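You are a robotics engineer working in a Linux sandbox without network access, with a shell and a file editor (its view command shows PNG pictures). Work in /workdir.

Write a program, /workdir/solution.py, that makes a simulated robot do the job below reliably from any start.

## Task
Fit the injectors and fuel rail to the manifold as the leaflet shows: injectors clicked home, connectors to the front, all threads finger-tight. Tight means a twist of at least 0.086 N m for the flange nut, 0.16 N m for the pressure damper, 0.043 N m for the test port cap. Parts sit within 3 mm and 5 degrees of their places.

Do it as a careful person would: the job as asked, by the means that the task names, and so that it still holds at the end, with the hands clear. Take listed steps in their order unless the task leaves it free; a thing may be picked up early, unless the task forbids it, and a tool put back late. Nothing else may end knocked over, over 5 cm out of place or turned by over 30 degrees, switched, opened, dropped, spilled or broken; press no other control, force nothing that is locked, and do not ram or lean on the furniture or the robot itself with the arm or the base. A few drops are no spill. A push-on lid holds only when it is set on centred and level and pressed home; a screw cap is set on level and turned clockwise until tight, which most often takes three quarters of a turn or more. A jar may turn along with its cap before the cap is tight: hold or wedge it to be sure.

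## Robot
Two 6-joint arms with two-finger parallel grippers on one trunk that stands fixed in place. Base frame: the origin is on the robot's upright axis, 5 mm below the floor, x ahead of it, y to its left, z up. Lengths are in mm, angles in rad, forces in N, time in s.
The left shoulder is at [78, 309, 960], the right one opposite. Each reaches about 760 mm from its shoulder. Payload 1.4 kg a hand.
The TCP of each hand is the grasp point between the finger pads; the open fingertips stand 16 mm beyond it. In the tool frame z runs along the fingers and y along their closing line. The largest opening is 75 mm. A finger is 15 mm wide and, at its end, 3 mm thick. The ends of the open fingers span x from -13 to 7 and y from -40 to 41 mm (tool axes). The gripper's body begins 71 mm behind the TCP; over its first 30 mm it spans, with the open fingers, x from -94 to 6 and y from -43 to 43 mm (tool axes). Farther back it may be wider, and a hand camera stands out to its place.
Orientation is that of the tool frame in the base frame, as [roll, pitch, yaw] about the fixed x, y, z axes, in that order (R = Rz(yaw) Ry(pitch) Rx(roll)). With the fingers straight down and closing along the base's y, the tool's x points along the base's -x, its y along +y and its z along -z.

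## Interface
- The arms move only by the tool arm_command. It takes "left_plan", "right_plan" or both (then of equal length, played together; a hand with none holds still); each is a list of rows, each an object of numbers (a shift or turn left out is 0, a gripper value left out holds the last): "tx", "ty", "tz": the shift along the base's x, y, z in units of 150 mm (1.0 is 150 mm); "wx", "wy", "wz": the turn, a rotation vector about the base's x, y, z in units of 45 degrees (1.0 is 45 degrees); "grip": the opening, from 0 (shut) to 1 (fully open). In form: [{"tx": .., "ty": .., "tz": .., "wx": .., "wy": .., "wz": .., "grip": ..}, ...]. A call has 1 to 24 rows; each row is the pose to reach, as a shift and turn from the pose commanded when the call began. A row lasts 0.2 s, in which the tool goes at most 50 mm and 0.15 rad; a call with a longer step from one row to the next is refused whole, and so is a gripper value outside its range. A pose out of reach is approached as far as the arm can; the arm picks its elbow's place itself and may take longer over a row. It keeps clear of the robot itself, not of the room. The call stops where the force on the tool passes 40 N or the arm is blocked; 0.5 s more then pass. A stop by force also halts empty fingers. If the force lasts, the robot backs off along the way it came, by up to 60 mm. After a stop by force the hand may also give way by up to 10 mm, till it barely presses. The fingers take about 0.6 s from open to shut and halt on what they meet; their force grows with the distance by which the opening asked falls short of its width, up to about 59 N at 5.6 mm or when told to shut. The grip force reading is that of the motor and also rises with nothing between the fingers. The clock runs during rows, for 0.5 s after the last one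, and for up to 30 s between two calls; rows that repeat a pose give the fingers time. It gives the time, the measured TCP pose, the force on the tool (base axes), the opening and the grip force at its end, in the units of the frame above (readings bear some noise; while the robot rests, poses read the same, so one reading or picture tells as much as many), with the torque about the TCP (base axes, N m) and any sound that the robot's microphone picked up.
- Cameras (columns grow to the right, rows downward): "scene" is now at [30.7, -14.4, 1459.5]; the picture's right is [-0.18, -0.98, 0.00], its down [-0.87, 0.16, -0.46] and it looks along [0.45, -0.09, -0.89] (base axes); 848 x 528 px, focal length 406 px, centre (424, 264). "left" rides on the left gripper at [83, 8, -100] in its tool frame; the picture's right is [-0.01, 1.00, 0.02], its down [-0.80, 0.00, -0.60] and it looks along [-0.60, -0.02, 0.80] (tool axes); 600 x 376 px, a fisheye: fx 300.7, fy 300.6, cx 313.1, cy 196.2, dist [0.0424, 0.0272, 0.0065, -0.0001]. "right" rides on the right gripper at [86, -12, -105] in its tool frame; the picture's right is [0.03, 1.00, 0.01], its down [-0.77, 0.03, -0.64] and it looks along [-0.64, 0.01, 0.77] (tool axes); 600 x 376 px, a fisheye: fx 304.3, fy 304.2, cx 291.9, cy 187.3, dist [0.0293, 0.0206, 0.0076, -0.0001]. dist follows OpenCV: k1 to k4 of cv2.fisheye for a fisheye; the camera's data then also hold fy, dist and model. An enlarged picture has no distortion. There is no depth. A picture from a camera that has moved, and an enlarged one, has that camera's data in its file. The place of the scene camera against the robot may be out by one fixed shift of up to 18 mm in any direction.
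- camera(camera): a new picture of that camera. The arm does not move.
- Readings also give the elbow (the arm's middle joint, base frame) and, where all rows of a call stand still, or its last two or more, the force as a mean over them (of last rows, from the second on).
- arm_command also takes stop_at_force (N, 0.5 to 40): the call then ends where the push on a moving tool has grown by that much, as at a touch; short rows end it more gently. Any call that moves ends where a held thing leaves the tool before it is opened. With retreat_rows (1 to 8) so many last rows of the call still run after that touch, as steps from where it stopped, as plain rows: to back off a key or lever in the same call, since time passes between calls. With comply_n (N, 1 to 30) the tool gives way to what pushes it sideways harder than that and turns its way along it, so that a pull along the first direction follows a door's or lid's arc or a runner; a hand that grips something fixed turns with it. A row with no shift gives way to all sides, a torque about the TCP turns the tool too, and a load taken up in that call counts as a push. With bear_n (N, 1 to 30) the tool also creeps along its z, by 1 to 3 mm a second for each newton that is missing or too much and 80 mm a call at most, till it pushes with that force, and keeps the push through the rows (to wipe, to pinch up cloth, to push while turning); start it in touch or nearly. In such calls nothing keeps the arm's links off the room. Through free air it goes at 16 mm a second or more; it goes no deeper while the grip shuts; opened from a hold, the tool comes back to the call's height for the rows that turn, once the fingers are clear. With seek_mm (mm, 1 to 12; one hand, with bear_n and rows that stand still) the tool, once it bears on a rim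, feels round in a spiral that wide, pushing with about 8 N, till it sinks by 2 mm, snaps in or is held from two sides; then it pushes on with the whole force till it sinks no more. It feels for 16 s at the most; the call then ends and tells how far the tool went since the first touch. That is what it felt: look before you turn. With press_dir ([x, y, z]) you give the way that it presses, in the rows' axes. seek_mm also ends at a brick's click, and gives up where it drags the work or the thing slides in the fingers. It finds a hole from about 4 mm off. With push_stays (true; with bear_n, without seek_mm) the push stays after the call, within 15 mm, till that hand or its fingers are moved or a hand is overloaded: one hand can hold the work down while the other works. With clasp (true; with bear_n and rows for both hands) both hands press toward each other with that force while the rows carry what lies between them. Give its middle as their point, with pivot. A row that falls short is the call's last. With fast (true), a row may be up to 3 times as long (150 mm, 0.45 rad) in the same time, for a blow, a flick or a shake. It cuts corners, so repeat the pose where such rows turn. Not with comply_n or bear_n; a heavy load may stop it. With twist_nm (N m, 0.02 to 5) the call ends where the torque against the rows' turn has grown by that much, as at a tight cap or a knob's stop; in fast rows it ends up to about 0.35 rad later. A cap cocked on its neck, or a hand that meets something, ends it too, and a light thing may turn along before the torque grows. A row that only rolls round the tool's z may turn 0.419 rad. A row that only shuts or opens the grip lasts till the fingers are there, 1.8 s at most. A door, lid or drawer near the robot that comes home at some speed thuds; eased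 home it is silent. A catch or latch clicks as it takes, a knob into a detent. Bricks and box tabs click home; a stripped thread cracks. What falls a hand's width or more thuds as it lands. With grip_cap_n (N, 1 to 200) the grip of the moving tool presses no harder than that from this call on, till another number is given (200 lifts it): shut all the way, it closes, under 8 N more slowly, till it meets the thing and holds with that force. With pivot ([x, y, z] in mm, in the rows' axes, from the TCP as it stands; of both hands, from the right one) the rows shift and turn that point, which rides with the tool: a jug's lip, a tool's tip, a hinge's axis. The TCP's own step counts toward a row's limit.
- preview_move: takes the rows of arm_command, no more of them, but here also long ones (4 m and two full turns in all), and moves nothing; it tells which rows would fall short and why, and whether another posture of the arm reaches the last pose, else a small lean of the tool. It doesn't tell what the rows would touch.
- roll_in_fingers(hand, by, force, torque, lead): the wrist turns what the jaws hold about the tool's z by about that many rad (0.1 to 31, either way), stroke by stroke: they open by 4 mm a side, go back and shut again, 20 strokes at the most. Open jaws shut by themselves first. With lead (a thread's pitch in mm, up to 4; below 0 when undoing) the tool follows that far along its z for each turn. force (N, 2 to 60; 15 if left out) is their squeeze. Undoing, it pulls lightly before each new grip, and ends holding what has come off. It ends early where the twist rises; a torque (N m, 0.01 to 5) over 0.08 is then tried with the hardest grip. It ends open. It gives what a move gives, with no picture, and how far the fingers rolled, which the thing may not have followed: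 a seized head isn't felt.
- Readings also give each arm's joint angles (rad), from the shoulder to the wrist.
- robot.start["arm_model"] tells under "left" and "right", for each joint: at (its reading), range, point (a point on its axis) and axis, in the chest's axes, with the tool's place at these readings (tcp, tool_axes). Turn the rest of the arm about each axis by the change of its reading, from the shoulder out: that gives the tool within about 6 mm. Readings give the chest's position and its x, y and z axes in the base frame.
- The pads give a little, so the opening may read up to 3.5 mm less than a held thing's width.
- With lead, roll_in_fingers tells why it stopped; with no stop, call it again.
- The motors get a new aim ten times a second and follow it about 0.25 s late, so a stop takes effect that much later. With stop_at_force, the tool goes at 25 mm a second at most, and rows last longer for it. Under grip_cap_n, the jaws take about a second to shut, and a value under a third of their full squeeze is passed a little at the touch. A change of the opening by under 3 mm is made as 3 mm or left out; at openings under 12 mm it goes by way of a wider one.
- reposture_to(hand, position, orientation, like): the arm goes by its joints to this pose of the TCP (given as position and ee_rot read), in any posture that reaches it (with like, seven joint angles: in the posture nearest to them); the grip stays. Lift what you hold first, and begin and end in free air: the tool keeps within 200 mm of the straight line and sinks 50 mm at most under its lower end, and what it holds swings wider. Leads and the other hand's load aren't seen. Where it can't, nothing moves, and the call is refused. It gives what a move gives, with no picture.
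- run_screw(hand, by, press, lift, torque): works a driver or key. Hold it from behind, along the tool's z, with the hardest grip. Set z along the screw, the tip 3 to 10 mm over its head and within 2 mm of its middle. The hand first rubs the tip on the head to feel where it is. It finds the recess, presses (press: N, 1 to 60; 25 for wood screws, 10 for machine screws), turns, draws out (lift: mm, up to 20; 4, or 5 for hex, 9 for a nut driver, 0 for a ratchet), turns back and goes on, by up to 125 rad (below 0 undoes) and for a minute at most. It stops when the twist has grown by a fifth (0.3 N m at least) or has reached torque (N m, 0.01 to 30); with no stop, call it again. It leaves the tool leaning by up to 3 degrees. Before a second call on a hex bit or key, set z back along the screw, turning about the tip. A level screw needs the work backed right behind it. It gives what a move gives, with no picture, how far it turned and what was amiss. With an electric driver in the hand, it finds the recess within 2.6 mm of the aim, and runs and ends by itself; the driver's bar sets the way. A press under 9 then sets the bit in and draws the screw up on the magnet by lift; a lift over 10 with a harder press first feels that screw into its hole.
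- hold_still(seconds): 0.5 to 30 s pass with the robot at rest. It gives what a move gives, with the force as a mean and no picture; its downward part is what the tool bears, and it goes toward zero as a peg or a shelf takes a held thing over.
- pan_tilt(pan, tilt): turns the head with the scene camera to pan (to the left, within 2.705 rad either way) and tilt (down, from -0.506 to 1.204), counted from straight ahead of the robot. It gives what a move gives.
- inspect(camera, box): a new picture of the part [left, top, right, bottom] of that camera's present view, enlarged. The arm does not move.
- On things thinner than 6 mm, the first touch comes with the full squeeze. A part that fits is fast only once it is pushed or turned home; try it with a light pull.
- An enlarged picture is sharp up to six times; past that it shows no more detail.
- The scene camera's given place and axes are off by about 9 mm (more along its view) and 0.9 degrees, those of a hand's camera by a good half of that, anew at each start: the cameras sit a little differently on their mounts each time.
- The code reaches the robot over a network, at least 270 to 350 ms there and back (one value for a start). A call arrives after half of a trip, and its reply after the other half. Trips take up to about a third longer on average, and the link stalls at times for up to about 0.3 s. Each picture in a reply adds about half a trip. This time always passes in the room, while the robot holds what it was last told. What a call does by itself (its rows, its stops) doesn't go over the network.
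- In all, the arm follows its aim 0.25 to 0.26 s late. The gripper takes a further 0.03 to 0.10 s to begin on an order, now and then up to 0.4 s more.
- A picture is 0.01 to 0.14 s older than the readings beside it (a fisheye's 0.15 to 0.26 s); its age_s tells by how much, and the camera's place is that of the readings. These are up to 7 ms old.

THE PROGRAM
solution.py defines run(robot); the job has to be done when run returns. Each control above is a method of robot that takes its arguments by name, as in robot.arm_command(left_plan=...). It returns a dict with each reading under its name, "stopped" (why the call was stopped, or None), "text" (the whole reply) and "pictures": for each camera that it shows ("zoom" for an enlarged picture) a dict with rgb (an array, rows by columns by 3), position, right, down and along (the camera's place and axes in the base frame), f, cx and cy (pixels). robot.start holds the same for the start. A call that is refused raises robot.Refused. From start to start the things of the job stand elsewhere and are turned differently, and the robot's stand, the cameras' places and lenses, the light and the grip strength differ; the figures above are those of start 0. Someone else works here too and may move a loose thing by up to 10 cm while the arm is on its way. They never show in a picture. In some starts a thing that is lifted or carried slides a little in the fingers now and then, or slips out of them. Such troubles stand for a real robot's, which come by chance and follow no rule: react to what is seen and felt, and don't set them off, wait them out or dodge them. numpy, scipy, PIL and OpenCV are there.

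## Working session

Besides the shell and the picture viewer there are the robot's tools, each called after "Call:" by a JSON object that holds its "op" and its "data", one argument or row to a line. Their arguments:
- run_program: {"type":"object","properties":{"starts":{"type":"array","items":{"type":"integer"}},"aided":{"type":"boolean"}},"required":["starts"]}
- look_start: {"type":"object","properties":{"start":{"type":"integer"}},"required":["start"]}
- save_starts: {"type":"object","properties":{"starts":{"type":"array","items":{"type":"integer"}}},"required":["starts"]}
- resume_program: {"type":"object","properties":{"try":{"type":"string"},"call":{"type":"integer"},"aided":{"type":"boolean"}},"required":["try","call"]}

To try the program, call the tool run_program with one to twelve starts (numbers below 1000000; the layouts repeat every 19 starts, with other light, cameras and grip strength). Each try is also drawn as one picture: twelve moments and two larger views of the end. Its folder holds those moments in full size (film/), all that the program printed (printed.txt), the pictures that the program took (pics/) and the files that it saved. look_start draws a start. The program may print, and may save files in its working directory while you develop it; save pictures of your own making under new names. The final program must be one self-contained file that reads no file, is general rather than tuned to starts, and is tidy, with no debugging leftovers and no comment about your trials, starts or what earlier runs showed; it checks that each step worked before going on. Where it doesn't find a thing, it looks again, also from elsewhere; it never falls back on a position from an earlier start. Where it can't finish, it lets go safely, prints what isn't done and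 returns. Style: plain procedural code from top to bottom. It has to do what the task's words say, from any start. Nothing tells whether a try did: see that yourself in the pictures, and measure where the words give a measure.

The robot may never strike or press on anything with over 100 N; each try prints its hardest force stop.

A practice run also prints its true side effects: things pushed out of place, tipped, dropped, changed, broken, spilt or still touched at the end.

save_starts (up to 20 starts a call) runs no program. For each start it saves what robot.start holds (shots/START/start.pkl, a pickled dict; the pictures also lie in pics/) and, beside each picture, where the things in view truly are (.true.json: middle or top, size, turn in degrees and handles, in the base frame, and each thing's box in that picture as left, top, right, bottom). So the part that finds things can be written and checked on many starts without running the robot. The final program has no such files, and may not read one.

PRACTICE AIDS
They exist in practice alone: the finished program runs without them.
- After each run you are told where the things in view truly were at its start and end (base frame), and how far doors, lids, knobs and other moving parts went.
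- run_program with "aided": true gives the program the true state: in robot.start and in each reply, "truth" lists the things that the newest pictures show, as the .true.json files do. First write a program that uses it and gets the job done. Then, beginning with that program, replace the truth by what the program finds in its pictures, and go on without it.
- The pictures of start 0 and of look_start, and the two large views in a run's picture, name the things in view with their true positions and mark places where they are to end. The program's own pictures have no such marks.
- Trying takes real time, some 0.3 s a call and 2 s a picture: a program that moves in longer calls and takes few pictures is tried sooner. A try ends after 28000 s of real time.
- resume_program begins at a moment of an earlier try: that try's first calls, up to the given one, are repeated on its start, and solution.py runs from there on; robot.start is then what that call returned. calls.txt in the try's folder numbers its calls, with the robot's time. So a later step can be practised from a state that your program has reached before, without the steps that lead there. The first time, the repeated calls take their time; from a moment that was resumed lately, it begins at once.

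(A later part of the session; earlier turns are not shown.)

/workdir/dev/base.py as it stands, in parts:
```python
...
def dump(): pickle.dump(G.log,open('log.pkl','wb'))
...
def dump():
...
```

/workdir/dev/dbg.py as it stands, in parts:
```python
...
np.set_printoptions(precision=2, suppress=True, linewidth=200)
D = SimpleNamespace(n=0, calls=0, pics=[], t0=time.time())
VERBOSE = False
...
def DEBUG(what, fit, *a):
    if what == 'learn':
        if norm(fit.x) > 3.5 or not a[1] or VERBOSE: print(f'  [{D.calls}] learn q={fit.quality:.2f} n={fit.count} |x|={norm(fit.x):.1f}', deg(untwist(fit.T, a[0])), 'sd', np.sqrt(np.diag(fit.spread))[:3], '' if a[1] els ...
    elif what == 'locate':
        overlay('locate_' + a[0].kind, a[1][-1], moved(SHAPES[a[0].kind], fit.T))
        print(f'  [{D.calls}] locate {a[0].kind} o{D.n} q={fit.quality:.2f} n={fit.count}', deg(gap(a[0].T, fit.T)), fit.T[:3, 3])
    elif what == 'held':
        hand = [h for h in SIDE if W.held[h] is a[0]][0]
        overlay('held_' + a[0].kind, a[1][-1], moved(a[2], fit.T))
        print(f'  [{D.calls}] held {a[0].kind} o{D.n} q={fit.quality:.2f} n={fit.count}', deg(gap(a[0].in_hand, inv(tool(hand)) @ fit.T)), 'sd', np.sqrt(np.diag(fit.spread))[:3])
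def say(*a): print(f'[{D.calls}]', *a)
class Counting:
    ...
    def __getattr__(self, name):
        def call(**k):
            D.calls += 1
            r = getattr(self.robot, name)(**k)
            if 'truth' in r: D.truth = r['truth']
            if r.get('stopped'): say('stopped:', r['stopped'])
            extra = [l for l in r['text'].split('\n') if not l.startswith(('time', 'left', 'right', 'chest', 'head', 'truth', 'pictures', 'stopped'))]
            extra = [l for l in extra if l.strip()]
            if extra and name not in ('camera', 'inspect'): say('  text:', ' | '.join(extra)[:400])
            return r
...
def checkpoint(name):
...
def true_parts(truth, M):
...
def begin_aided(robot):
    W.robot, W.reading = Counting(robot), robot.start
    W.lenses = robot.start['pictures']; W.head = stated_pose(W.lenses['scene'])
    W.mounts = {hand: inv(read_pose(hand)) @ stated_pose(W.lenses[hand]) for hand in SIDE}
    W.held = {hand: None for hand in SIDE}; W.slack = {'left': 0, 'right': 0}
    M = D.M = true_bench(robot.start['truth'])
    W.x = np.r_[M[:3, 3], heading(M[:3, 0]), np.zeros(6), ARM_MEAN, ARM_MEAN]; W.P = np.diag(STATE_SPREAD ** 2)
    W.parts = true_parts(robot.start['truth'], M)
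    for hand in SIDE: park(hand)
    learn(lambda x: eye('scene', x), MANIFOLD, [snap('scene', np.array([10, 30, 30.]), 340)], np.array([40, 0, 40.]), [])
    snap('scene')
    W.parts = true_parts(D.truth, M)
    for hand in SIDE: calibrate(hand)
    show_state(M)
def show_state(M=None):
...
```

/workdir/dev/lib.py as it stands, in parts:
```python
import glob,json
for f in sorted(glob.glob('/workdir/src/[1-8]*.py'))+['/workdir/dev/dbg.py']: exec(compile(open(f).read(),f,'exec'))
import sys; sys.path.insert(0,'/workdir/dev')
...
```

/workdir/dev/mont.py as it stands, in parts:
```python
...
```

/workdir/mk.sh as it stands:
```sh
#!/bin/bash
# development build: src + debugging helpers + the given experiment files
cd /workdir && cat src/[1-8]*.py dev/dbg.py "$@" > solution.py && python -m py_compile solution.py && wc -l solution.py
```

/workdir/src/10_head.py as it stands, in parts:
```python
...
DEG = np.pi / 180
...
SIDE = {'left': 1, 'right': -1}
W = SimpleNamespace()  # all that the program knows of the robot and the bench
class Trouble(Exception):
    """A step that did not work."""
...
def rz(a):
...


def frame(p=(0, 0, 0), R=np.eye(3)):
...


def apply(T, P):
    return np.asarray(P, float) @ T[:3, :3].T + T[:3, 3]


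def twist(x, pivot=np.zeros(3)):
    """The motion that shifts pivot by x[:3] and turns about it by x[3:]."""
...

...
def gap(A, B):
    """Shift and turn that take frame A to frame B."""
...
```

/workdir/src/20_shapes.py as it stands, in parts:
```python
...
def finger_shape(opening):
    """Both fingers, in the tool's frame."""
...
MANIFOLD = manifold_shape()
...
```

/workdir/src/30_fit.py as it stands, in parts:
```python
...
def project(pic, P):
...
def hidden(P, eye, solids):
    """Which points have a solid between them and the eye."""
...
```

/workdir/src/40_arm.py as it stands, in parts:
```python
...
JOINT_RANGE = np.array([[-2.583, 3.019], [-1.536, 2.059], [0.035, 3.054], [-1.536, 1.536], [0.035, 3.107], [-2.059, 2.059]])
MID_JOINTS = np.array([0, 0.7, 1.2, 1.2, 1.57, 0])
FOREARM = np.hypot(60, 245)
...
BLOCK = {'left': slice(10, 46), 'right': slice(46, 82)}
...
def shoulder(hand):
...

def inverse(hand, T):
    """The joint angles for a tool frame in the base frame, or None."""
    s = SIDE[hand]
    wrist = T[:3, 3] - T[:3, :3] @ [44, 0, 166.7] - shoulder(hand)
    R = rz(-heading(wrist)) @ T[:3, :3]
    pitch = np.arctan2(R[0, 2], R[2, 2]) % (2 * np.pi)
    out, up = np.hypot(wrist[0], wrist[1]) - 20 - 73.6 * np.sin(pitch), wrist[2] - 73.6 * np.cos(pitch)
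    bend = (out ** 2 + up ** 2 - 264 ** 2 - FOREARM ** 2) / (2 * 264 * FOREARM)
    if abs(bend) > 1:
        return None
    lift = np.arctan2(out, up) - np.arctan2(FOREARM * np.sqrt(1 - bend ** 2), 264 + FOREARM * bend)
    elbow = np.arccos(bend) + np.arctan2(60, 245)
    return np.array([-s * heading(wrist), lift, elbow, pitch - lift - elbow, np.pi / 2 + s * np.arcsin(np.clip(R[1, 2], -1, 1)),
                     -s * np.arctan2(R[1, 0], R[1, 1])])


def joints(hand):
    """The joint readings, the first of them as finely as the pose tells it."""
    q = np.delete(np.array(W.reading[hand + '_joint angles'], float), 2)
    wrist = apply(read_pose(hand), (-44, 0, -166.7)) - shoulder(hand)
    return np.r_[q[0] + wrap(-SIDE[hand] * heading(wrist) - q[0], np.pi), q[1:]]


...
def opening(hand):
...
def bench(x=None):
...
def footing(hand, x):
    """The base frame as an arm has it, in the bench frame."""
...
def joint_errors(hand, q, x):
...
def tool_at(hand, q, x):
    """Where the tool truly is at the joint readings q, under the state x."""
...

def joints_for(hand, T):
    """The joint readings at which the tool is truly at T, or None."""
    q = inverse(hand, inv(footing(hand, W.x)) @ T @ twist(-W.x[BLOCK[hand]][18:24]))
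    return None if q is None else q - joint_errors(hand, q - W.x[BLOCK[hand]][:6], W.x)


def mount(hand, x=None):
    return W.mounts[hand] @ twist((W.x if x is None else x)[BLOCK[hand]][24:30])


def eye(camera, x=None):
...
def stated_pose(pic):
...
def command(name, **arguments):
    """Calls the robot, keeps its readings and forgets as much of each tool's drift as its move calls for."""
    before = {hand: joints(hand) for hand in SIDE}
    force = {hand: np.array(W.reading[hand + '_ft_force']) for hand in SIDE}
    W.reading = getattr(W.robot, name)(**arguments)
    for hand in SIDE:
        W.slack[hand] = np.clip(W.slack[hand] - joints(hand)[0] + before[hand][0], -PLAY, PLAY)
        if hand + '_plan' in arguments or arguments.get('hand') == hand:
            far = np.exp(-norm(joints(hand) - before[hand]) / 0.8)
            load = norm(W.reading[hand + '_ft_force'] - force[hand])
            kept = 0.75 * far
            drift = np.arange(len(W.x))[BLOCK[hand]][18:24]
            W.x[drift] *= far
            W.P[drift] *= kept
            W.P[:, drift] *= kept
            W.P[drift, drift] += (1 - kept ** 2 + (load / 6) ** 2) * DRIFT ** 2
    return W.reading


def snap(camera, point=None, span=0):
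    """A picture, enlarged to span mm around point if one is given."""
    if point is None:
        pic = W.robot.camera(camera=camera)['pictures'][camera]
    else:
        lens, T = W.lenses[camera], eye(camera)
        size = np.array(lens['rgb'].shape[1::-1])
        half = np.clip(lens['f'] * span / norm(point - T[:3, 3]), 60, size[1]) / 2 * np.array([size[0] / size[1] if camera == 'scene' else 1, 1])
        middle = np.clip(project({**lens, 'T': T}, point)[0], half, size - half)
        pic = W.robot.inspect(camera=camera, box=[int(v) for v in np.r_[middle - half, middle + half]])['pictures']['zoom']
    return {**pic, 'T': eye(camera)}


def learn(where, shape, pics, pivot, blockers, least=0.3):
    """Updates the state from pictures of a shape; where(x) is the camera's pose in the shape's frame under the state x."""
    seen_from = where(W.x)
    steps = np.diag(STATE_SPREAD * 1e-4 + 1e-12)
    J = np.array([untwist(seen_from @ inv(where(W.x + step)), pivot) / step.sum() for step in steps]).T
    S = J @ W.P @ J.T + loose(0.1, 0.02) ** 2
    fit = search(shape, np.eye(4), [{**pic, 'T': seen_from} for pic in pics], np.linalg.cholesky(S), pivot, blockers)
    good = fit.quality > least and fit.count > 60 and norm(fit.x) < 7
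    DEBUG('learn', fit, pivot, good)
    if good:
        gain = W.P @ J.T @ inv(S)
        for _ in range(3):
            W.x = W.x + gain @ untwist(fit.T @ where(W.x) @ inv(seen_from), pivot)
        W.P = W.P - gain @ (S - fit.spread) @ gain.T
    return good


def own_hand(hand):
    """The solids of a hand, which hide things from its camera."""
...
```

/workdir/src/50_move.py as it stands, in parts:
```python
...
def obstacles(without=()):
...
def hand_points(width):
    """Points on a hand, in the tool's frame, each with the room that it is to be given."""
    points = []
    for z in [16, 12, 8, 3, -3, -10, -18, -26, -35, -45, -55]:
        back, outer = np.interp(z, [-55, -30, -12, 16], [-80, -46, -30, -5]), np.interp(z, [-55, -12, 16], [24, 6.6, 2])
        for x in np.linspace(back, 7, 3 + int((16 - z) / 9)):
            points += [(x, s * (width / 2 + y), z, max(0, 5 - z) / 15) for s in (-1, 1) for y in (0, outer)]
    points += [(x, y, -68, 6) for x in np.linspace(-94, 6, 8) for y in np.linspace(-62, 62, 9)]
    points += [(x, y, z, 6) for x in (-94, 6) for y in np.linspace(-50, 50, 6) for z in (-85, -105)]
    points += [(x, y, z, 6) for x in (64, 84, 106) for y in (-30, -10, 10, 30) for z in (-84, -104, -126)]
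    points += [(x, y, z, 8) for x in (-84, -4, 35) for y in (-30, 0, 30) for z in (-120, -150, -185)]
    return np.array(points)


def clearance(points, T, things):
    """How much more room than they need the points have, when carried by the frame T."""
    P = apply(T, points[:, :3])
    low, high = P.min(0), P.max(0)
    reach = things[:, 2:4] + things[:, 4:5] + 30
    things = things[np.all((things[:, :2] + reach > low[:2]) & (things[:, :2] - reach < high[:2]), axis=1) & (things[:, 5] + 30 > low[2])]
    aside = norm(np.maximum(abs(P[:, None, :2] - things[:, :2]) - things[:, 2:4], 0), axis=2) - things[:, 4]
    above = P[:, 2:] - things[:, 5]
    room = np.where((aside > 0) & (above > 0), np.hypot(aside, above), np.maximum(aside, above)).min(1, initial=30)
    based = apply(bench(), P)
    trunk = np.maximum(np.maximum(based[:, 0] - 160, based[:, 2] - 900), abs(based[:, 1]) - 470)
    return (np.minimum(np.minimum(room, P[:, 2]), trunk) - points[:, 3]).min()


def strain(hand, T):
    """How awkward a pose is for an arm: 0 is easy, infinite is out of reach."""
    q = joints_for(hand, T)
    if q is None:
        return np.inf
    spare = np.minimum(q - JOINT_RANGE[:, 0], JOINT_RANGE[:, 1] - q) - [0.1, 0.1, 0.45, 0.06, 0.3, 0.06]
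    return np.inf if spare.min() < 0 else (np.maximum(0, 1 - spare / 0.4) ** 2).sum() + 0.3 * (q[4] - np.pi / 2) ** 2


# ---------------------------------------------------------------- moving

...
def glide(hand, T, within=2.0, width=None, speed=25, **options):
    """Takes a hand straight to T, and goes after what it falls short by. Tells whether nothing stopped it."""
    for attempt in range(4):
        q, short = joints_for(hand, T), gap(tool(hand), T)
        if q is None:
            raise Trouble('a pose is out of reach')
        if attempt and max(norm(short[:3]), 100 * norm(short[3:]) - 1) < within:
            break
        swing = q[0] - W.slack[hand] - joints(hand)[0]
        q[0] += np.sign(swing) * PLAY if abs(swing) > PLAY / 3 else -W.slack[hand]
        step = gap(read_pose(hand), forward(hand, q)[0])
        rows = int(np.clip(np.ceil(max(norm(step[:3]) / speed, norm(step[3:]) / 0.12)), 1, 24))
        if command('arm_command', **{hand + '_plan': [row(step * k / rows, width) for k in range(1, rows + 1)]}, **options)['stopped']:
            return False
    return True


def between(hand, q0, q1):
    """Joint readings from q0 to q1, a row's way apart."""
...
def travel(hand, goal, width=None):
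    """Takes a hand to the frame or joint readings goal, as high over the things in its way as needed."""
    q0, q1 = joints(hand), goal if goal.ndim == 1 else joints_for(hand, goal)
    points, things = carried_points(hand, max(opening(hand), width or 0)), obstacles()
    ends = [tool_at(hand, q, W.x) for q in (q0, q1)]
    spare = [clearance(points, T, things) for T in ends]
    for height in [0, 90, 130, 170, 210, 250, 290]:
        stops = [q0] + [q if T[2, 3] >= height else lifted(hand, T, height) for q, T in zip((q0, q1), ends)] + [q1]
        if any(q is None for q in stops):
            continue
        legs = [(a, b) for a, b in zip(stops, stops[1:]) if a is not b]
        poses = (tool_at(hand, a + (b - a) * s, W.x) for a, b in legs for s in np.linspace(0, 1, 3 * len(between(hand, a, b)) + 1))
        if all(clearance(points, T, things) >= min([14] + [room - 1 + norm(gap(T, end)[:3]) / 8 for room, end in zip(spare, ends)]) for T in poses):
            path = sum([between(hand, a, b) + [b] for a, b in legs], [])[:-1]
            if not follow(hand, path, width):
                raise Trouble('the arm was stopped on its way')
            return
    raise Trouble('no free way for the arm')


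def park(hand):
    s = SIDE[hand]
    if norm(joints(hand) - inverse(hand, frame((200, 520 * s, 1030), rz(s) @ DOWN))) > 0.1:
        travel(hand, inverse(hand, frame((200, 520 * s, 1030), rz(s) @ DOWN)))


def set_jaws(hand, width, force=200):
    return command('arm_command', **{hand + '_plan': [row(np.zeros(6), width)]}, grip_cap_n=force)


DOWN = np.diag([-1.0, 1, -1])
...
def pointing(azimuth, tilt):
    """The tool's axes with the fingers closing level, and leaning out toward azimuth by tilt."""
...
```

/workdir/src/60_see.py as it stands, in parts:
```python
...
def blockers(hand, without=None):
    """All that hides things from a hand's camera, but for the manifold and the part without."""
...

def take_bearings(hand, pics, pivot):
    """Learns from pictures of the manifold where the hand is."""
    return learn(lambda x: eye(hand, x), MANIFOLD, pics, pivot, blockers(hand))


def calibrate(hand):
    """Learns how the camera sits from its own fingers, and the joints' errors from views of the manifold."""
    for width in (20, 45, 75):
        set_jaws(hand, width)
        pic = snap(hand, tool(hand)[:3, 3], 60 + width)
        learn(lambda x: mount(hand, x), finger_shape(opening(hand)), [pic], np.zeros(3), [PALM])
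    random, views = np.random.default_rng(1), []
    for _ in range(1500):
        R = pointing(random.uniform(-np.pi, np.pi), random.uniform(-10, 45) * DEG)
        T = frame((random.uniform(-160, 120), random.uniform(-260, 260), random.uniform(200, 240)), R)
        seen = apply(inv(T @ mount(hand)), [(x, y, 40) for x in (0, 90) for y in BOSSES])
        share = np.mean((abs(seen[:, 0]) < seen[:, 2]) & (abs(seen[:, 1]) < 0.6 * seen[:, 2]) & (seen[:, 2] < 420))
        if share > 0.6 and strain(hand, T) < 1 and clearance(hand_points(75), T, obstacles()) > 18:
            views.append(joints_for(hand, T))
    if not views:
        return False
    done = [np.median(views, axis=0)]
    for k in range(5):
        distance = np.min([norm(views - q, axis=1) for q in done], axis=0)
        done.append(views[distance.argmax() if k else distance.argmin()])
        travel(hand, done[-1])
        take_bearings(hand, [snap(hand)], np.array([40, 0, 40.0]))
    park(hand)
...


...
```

View /workdir/pics/v.png

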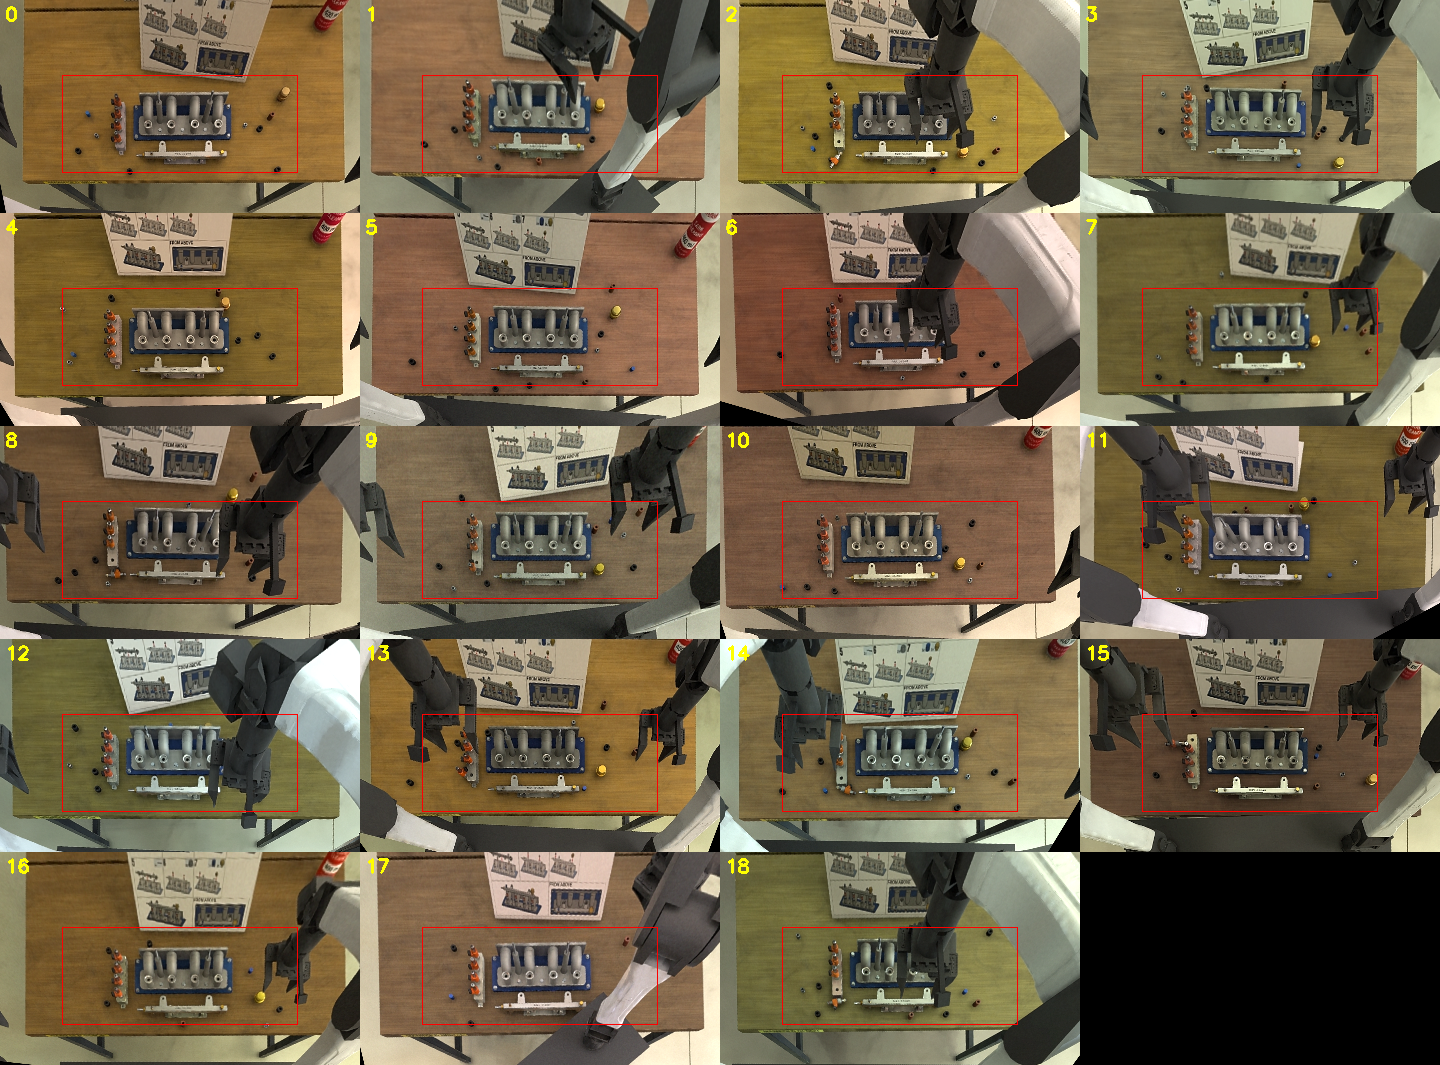

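```bash
cd /workdir && python - <<'E'
p='/workdir/src/10_head.py'; s=open(p).read()
s=s.replace('''def apply(T, P):
    return np.asarray(P, float) @ T[:3, :3].T + T[:3, 3]
''','''def apply(T, P):
    """Points carried by a frame, or by each of an array of frames."""
    P = np.asarray(P, float)
    return P @ np.swapaxes(T[..., :3, :3], -1, -2) + (T[..., :3, 3] if P.ndim == 1 else T[..., None, :3, 3])
''')
open(p,'w').write(s)

p='/workdir/src/40_arm.py'; s=open(p).read()
a=s.index('def inverse(hand, T):'); b=s.index('def joints(hand):')
s=s[:a]+'''def inverse(hand, T):
    """The joint angles for tool frames in the base frame; not numbers where they are out of reach."""
    s = SIDE[hand]
    x, y, z = np.moveaxis(apply(T, (-44, 0, -166.7)) - shoulder(hand), -1, 0)
    swing = np.arctan2(y, x)
    ahead, left = (np.cos(a)[..., None] * T[..., 0, :3] + np.sin(a)[..., None] * T[..., 1, :3] for a in (swing, swing + np.pi / 2))
    pitch = np.arctan2(ahead[..., 2], T[..., 2, 2]) % (2 * np.pi)
    out, up = np.hypot(x, y) - 20 - 73.6 * np.sin(pitch), z - 73.6 * np.cos(pitch)
    bend = (out ** 2 + up ** 2 - 264 ** 2 - FOREARM ** 2) / (2 * 264 * FOREARM)
    bend = np.where(abs(bend) > 1, np.nan, bend)
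    lift = np.arctan2(out, up) - np.arctan2(FOREARM * np.sqrt(1 - bend ** 2), 264 + FOREARM * bend)
    elbow = np.arccos(bend) + np.arctan2(60, 245)
    return np.stack([-s * swing, lift, elbow, pitch - lift - elbow, np.pi / 2 + s * np.arcsin(np.clip(left[..., 2], -1, 1)),
                     -s * np.arctan2(left[..., 0], left[..., 1])], -1)


'''+s[b:]
a=s.index('def joints_for(hand, T):'); b=s.index('def mount(hand')
s=s[:a]+'''def joints_for(hand, T):
    """The joint readings at which the tool is truly at T."""
    q = inverse(hand, inv(footing(hand, W.x)) @ T @ twist(-W.x[BLOCK[hand]][18:24]))
    if np.isnan(q).any():
        raise Trouble('a pose is out of reach')
    return q - joint_errors(hand, q - W.x[BLOCK[hand]][:6], W.x)


'''+s[b:]
a=s.index('def snap('); b=s.index('def learn(')
s=s[:a]+'''def snap(camera, point=None, span=0):
    """A picture, enlarged to span mm around point if one is given."""
    if point is None:
        pic = command('camera', camera=camera)['pictures'][camera]
    else:
        lens, T = W.lenses[camera], eye(camera)
        size = np.array(lens['rgb'].shape[1::-1])
        half = np.clip(lens['f'] * span / norm(point - T[:3, 3]), 60, size[1]) / 2 * np.array([size[0] / size[1] if camera == 'scene' else 1, 1])
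        middle = np.clip(project({**lens, 'T': T}, point)[0], half, size - half)
        pic = command('inspect', camera=camera, box=[int(v) for v in np.r_[middle - half, middle + half]])['pictures']['zoom']
    return {**pic, 'T': eye(camera)}


'''+s[b:]
s=s.replace("def learn(where, shape, pics, pivot, blockers, least=0.3):","def learn(where, shape, pic, pivot, blockers, least=0.3):").replace("from pictures of a shape","from a picture of a shape").replace("[{**pic, 'T': seen_from} for pic in pics]","[{**pic, 'T': seen_from}]")
s=s.replace("    W.reading = getattr(W.robot, name)(**arguments)\n","    W.reading = {**W.reading, **getattr(W.robot, name)(**arguments)}\n")
open(p,'w').write(s)

p='/workdir/src/50_move.py'; s=open(p).read()
a=s.index('def clearance('); b=s.index('# ---------------------------------------------------------------- moving')
s=s[:a]+'''def clearance(points, T, things):
    """How much more room than they need the points have, when carried by each of the frames T."""
    P = apply(T, points[:, :3])
    x, y, z = np.moveaxis(P, -1, 0).reshape(3, -1)
    based = apply(bench(), P).reshape(-1, 3)
    room = np.minimum(np.minimum(z, 30), np.maximum(np.maximum(based[:, 0] - 160, based[:, 2] - 900), abs(based[:, 1]) - 470))
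    for mx, my, hx, hy, radius, top in things:
        i = np.flatnonzero((z < top + 30) & (abs(x - mx) < hx + radius + 30) & (abs(y - my) < hy + radius + 30))
        aside, above = np.hypot(np.maximum(abs(x[i] - mx) - hx, 0), np.maximum(abs(y[i] - my) - hy, 0)) - radius, z[i] - top
        room[i] = np.minimum(room[i], np.where((aside > 0) & (above > 0), np.hypot(aside, above), np.maximum(aside, above)))
    return (room.reshape(P.shape[:-1]) - points[:, 3]).min(-1)


def strain(hand, T):
    """How awkward each of the poses T is for an arm: 0 is easy, infinite is out of reach."""
    q = inverse(hand, inv(footing(hand, W.x)) @ T) - joint_errors(hand, MID_JOINTS, W.x)
    spare = np.minimum(q - JOINT_RANGE[:, 0], JOINT_RANGE[:, 1] - q) - [0.1, 0.1, 0.45, 0.06, 0.3, 0.06]
    cost = (np.maximum(0, 1 - spare / 0.4) ** 2).sum(-1) + 0.3 * (q[..., 4] - np.pi / 2) ** 2
    return np.where(np.all(spare > 0, axis=-1), cost, np.inf)


'''+s[b:]
s=s.replace('''        if q is None:
            raise Trouble('a pose is out of reach')
        if attempt and''','''        if attempt and''')
s=s.replace("for y in np.linspace(-62, 62, 9)]","for y in np.linspace(-1, 1, 9) * max(43, width / 2 + 25)]")
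s=s.replace('''        poses = (tool_at(hand, a + (b - a) * s, W.x) for a, b in legs for s in np.linspace(0, 1, 3 * len(between(hand, a, b)) + 1))
        if all(clearance(points, T, things) >= min([14] + [room - 1 + norm(gap(T, end)[:3]) / 8 for room, end in zip(spare, ends)]) for T in poses):
''','''        poses = np.array([tool_at(hand, a + (b - a) * s, W.x) for a, b in legs for s in np.linspace(0, 1, 3 * len(between(hand, a, b)) + 1)])
        needed = np.min([room - 1 + norm(poses[:, :3, 3] - end[:3, 3], axis=1) / 8 for room, end in zip(spare, ends)], axis=0)
        if np.all(clearance(points, poses, things) >= np.minimum(needed, 14)):
''')
a=s.index('def park(hand):'); b=s.index('def set_jaws')
s=s[:a]+'''def park(hand):
    """Folds an arm away, out to its side."""
    q = inverse(hand, frame((130, 550 * SIDE[hand], 1030), rz(1.3 * SIDE[hand]) @ DOWN))
    if norm(joints(hand) - q) > 0.1:
        travel(hand, q)


'''+s[b:]
open(p,'w').write(s)

p='/workdir/src/60_see.py'; s=open(p).read()
s=s.replace('''def take_bearings(hand, pics, pivot):
    """Learns from pictures of the manifold where the hand is."""
    return learn(lambda x: eye(hand, x), MANIFOLD, pics, pivot, blockers(hand))''','''def take_bearings(hand, pivot):
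    """Learns from a picture of the manifold where the hand is."""
    return learn(lambda x: eye(hand, x), MANIFOLD, snap(hand), pivot, blockers(hand))''')
s=s.replace("finger_shape(opening(hand)), [pic],","finger_shape(opening(hand)), pic,").replace("take_bearings(hand, [snap(hand)], np","take_bearings(hand, np")
open(p,'w').write(s)
p='/workdir/dev/dbg.py'; s=open(p).read()
s=s.replace("MANIFOLD, [snap('scene', np.array([10, 30, 30.]), 340)],","MANIFOLD, snap('scene', np.array([10, 30, 30.]), 340),")
s=s.replace("            if 'truth' in r: D.truth = r['truth']\n","            if 'truth' in r:\n                D.truth = r['truth']\n                for t in D.truth: D.seen[t['name'], tuple(np.round(t['centre']))] = t\n")
s=s.replace("D = SimpleNamespace(n=0,","D = SimpleNamespace(seen={}, n=0,")
open(p,'w').write(s)
E
cat > dev/x4.py <<'E'
def run(robot):
    begin_aided(robot); out = []
    r = W.robot.camera(camera='left'); print(list(r.keys()))
    def keep(cam, pic): out.append({**{k: v for k, v in pic.items() if k not in ('rgb', 'tones')}, 'cam': cam, 'jpg': cv2.imencode('.png', pic['rgb'])[1], 'blockers': own_hand(cam) if cam != 'scene' else []})
    keep('scene', snap('scene'))
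    for x in (-80, 190):
        for y in (-400, -135, 135, 400): keep('scene', snap('scene', np.array([x, y, 10.]), 270))
    rnd = np.random.default_rng(0)
    for zone in [(150, -110), (150, 110)]:
        P = np.array([(zone[0] + dx, zone[1] + dy, 5.) for dx in (-25, 0, 50) for dy in (-100, 0, 100)]); best = []
        for hand in SIDE:
            Ts = np.array([frame((rnd.uniform(-100, 160), zone[1] + rnd.uniform(-250, 250), rnd.uniform(220, 330)), pointing(rnd.uniform(-np.pi, np.pi), rnd.uniform(-20, 30) * DEG)) for _ in range(1500)])
            Ts = Ts[strain(hand, Ts) < 1.2]
            if len(Ts): Ts = Ts[clearance(hand_points(75), Ts, np.r_[obstacles(), [(400, 0, 170, 260, 0, 270)]]) > 18]
            for T in Ts:
                C = T @ mount(hand); seen = apply(inv(C), P)
                ok = (abs(seen[:, 0]) < 0.9 * seen[:, 2]) & (seen[:, 1] < 0.1 * seen[:, 2]) & (seen[:, 1] > -0.6 * seen[:, 2]) & ~hidden(P, C[:3, 3], MANIFOLD['solids'])
                best.append((ok.sum() - norm(seen, axis=1).mean() / 300, hand, T))
        score, hand, T = max(best, key=lambda b: b[0]); say(zone, score, hand, T[:3, 3])
        travel(hand, T); take_bearings(hand, np.array([*zone, 0.]))
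        keep(hand, snap(hand)); keep(hand, snap(hand, np.array([*zone, 0.]), 250)); park(hand)
    W.parts = true_parts(list(D.seen.values()), D.M)
    pickle.dump(dict(pics=out, truth=list(D.seen.values()), M=D.M), open('survey.pkl', 'wb'))
    checkpoint('cal')
E
./mk.sh dev/x4.py
```

```text
958 solution.py
```

Call:
{"op": "run_program", "data": {
  "starts": [0,1],
  "aided": true
}}

```text
start 0: the program ran to its end; ended at 116 s after 65 calls; force stops 0; side effects: none; picture: runs/020_start0/film.png
truly, at the start (base frame, mm): injector seal middle [549.0, -347.0, 751.0], turned -7.0 degrees; injector seal middle [390.0, -427.0, 751.0], turned 133.0 degrees; injector seal middle [348.0, 160.0, 751.0], turned -17.0 degrees; injector seal middle [418.0, 372.0, 751.0], turned -152.0 degrees; fuel rail middle [432.0, -40.0, 774.0], turned -86.0 degrees; rail spacer middle [597.0, -385.0, 758.0], turned 137.0 degrees; orange injector middle [449.0, 209.0, 787.0], turned -156.0 degrees; orange injector middle [497.0, 212.0, 787.0], turned -168.0 degrees; orange injector middle [540.0, 214.0, 787.0], turned -150.0 degrees; orange injector middle [588.0, 218.0, 787.0], turned -164.0 degrees; flange nut middle [486.0, 303.0, 751.0], turned -73.0 degrees; flange nut middle [560.0, -289.0, 751.0], turned 144.0 degrees; pressure damper middle [678.0, -424.0, 764.0], turned -84.0 degrees; test port cap middle [569.0, 342.0, 753.0], turned 171.0 degrees
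truly, at the end (base frame, mm): injector seal middle [549.0, -347.0, 751.0], turned -7.0 degrees; injector seal middle [390.0, -427.0, 751.0], turned 133.0 degrees; injector seal middle [348.0, 160.0, 751.0], turned -17.0 degrees; injector seal middle [418.0, 372.0, 751.0], turned -152.0 degrees; fuel rail middle [432.0, -40.0, 774.0], turned -86.0 degrees; rail spacer middle [651.0, 17.0, 758.0], turned -83.0 degrees; rail spacer middle [597.0, -385.0, 758.0], turned 137.0 degrees; orange injector middle [449.0, 209.0, 787.0], turned -156.0 degrees; orange injector middle [497.0, 212.0, 787.0], turned -168.0 degrees; orange injector middle [540.0, 214.0, 787.0], turned -150.0 degrees; orange injector middle [588.0, 218.0, 787.0], turned -164.0 degrees; flange nut middle [486.0, 303.0, 751.0], turned -73.0 degrees; flange nut middle [560.0, -289.0, 751.0], turned 144.0 degrees; pressure damper middle [678.0, -424.0, 764.0], turned -84.0 degrees; test port cap middle [569.0, 342.0, 753.0], turned 171.0 degrees
  [35] learn q=0.57 n=1124 |x|=3.7 [-4.5   3.86 -1.16  0.24  0.26  0.43] sd [0.3  0.25 0.45] 
[41] bench [514.76 -40.12 743.  ] 3.5793964954203004 sd [4.3  4.78 4.04] true [518.75 -39.15 745.  ] 4.0
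[41] left off [ 0.44 -0.24  0.14 -1.65 -0.29  1.23] slope [-0.02  0.2  -0.07  0.02 -0.03 -0.1 ] sag [0.   0.72 1.69 2.97 3.05 0.  ] mount [-1.93 -2.25 -4.11 -0.47  0.05  0.23] foot [-6.31  2.91 -0.06  0.12 -0.14 -0.02]
[41] right off [ 0.2  -0.08  0.39  1.64 -0.82  2.28] slope [ 0.2   0.12 -0.09  0.02 -0.03 -0.01] sag [0.   0.8  1.82 2.52 3.01 0.  ] mount [-3.7  -2.13 -4.54  0.29 -0.29 -0.64] foot [ 7.78 -4.41  0.29  0.11 -0.05  0.01]
['stopped', 'text', 'taken', 'truth', 'pictures']
[51] (150, -110) 7.593952173176408 right [   2.59 -211.12  246.38]
[58] (150, 110) 5.498573905428242 left [-43.91 261.77 233.94]
[65] CHECKPOINT cal real 74

start 1: the program ran to its end; ended at 73 s after 48 calls; force stops 0; side effects: none; picture: runs/020_start1/film.png
truly, at the start (base frame, mm): injector seal middle [436.0, -148.0, 745.0], turned -172.0 degrees; injector seal middle [651.0, -125.0, 745.0], turned -173.0 degrees; injector seal middle [263.0, -486.0, 745.0], turned -64.0 degrees; injector seal middle [689.0, -4.0, 745.0], turned 76.0 degrees; fuel rail middle [386.0, -313.0, 767.0], turned -134.0 degrees; rail spacer middle [182.0, -569.0, 751.0], turned 84.0 degrees; rail spacer middle [340.0, -276.0, 751.0], turned -21.0 degrees; orange injector middle [582.0, -159.0, 781.0], turned 156.0 degrees; orange injector middle [617.0, -192.0, 781.0], turned 144.0 degrees; orange injector middle [647.0, -223.0, 781.0], turned 162.0 degrees; orange injector middle [682.0, -256.0, 781.0], turned 148.0 degrees; flange nut middle [509.0, -121.0, 744.0], turned -77.0 degrees; pressure damper middle [331.0, -582.0, 757.0], turned -37.0 degrees
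truly, at the end (base frame, mm): injector seal middle [436.0, -148.0, 745.0], turned -172.0 degrees; injector seal middle [651.0, -125.0, 745.0], turned -173.0 degrees; injector seal middle [263.0, -486.0, 745.0], turned -64.0 degrees; injector seal middle [689.0, -4.0, 745.0], turned 76.0 degrees; fuel rail middle [386.0, -313.0, 767.0], turned -134.0 degrees; rail spacer middle [182.0, -569.0, 751.0], turned 84.0 degrees; rail spacer middle [340.0, -276.0, 751.0], turned -21.0 degrees; orange injector middle [582.0, -159.0, 781.0], turned 156.0 degrees; orange injector middle [617.0, -192.0, 781.0], turned 144.0 degrees; orange injector middle [647.0, -223.0, 781.0], turned 162.0 degrees; orange injector middle [682.0, -256.0, 781.0], turned 148.0 degrees; flange nut middle [509.0, -121.0, 744.0], turned -77.0 degrees; pressure damper middle [331.0, -582.0, 757.0], turned -37.0 degrees
[28] bench [ 434.93 -379.28  745.62] -44.84979301520249 sd [5.53 5.6  5.4 ] true [ 444.68 -376.9   739.  ] -44.0
[28] left off [0. 0. 0. 0. 0. 0.] slope [0. 0. 0. 0. 0. 0.] sag [0.  0.7 1.8 2.8 2.5 0. ] mount [-1.53  2.32  1.4  -0.5   0.07  0.1 ] foot [0. 0. 0. 0. 0. 0.]
[28] right off [ 0.17 -0.59 -0.47  2.69  0.41 -1.01] slope [ 0.22 -0.05 -0.06 -0.06 -0.09 -0.02] sag [ 0.    0.58  1.87  3.38  3.15 -0.  ] mount [-0.    2.58 -3.34  0.1   0.26 -0.12] foot [ 2.56  0.41  1.79  0.2  -0.18  0.01]
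['stopped', 'text', 'taken', 'truth', 'pictures']
[38] (150, -110) 7.783850435128555 right [ 136.95 -152.12  226.85]
[43] (150, 110) 7.515136771434533 right [-11.77 -51.05 241.7 ]
[48] CHECKPOINT cal real 49
```

```bash
cd /workdir && python - <<'E'
p='/workdir/src/40_arm.py'; s=open(p).read()
s=s.replace('''    return {**pic, 'T': eye(camera)}
''','''    if camera in SIDE:  # a joint may have crept since the last move
        T = stated_pose(pic) @ inv(W.mounts[camera])
        W.reading[camera + '_position'], W.reading[camera + '_ee_rot'] = T[:3, 3], Rotation.from_matrix(T[:3, :3]).as_euler('xyz')
    return {**pic, 'T': eye(camera)}
''')
open(p,'w').write(s)
E
sed -i "s/    r = W.robot.camera(camera='left'); print(list(r.keys()))//" dev/x4.py; sed -i 's/^    show_state(M)$/    if VERBOSE: show_state(M)/' dev/dbg.py; ./mk.sh dev/x4.py; ls runs/020_start1/pics | grep png | tr '\n' ' '; cat runs/020_start1/pics/*zoom.json | tail -1 | cut -c1-600; python dev/mont.py 2 700 1.3 $(ls runs/020_start1/pics/*scene.png | tail -1) $(ls runs/020_start0/pics/*right.png | tail -1)
```

```text
961 solution.py
000_left.png 000_right.png 000_scene.png 004_zoom.png 005_scene.png 007_zoom.png 009_zoom.png 012_zoom.png 014_zoom.png 016_zoom.png 019_zoom.png 021_right.png 024_right.png 028_right.png 031_right.png 033_right.png 036_left.png 037_scene.png 038_zoom.png 039_zoom.png 040_zoom.png 041_zoom.png 042_zoom.png 043_zoom.png 044_zoom.png 045_zoom.png 048_right.png 049_right.png 050_zoom.png 054_right.png 056_right.png 057_zoom.png {"position": [24.9, -42.8, 1463.5], "right": [-0.5169, -0.8561, 0.0], "down": [-0.738, 0.4456, -0.5068], "along": [0.4338, -0.2619, -0.8621], "f": 1370.5, "cx": 359.0, "cy": 454.9, "age_s": 0.032}{"position": [100.2, 469.9, 1130.2], "right": [-0.9191, 0.3891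, -0.0622], "down": [0.2944, 0.7828, 0.5482], "along": [0.262, 0.4856, -0.834], "f": 913.6, "cx": 224.7, "cy": 176.6, "age_s": 0.224}{"position": [100.2, 469.9, 1130.2], "right": [-0.9191, 0.389, -0.0622], "down": [0.2944, 0.7829, 0.5481], "along": [0.262, 0.4855, -0.8341], "f": 665.2, "cx": 231.9, "cy": 224.6, "age_s": 0.21}{"position": [1
```

View /workdir/pics/v.png

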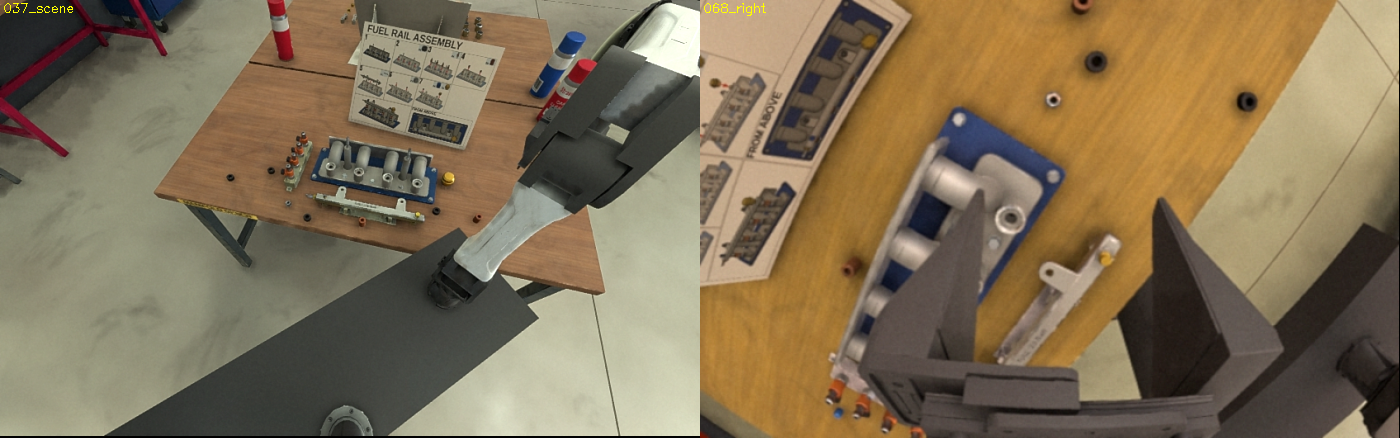

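```bash
cd /workdir && python - <<'E'
p='/workdir/dev/x4.py'; s=open(p).read()
s=s.replace("    for zone in [(150, -110), (150, 110)]:\n","    for zone in [(150, -110), (150, 110), (0, -370), (170, -370), (0, 370), (170, 370)]:\n        if abs(zone[1]) > 200 and len(true_parts(list(D.seen.values()), D.M)) >= 15: break\n")
s=s.replace("        score, hand, T = max(best, key=lambda b: b[0]); say(zone, score, hand, T[:3, 3])\n","        if not best: continue\n        score, hand, T = max(best, key=lambda b: b[0])\n")
s=s.replace("    checkpoint('cal')","    checkpoint('cal'); say(len(W.parts))")
open(p,'w').write(s)
p='/workdir/dev/dbg.py'; s=open(p).read()
s=s.replace("if norm(fit.x) > 3.5 or not a[1] or VERBOSE:","if norm(fit.x) > 4.5 or not a[1] and fit.count > 60 or VERBOSE:")
open(p,'w').write(s)
E
./mk.sh dev/x4.py
```

```text
963 solution.py
```

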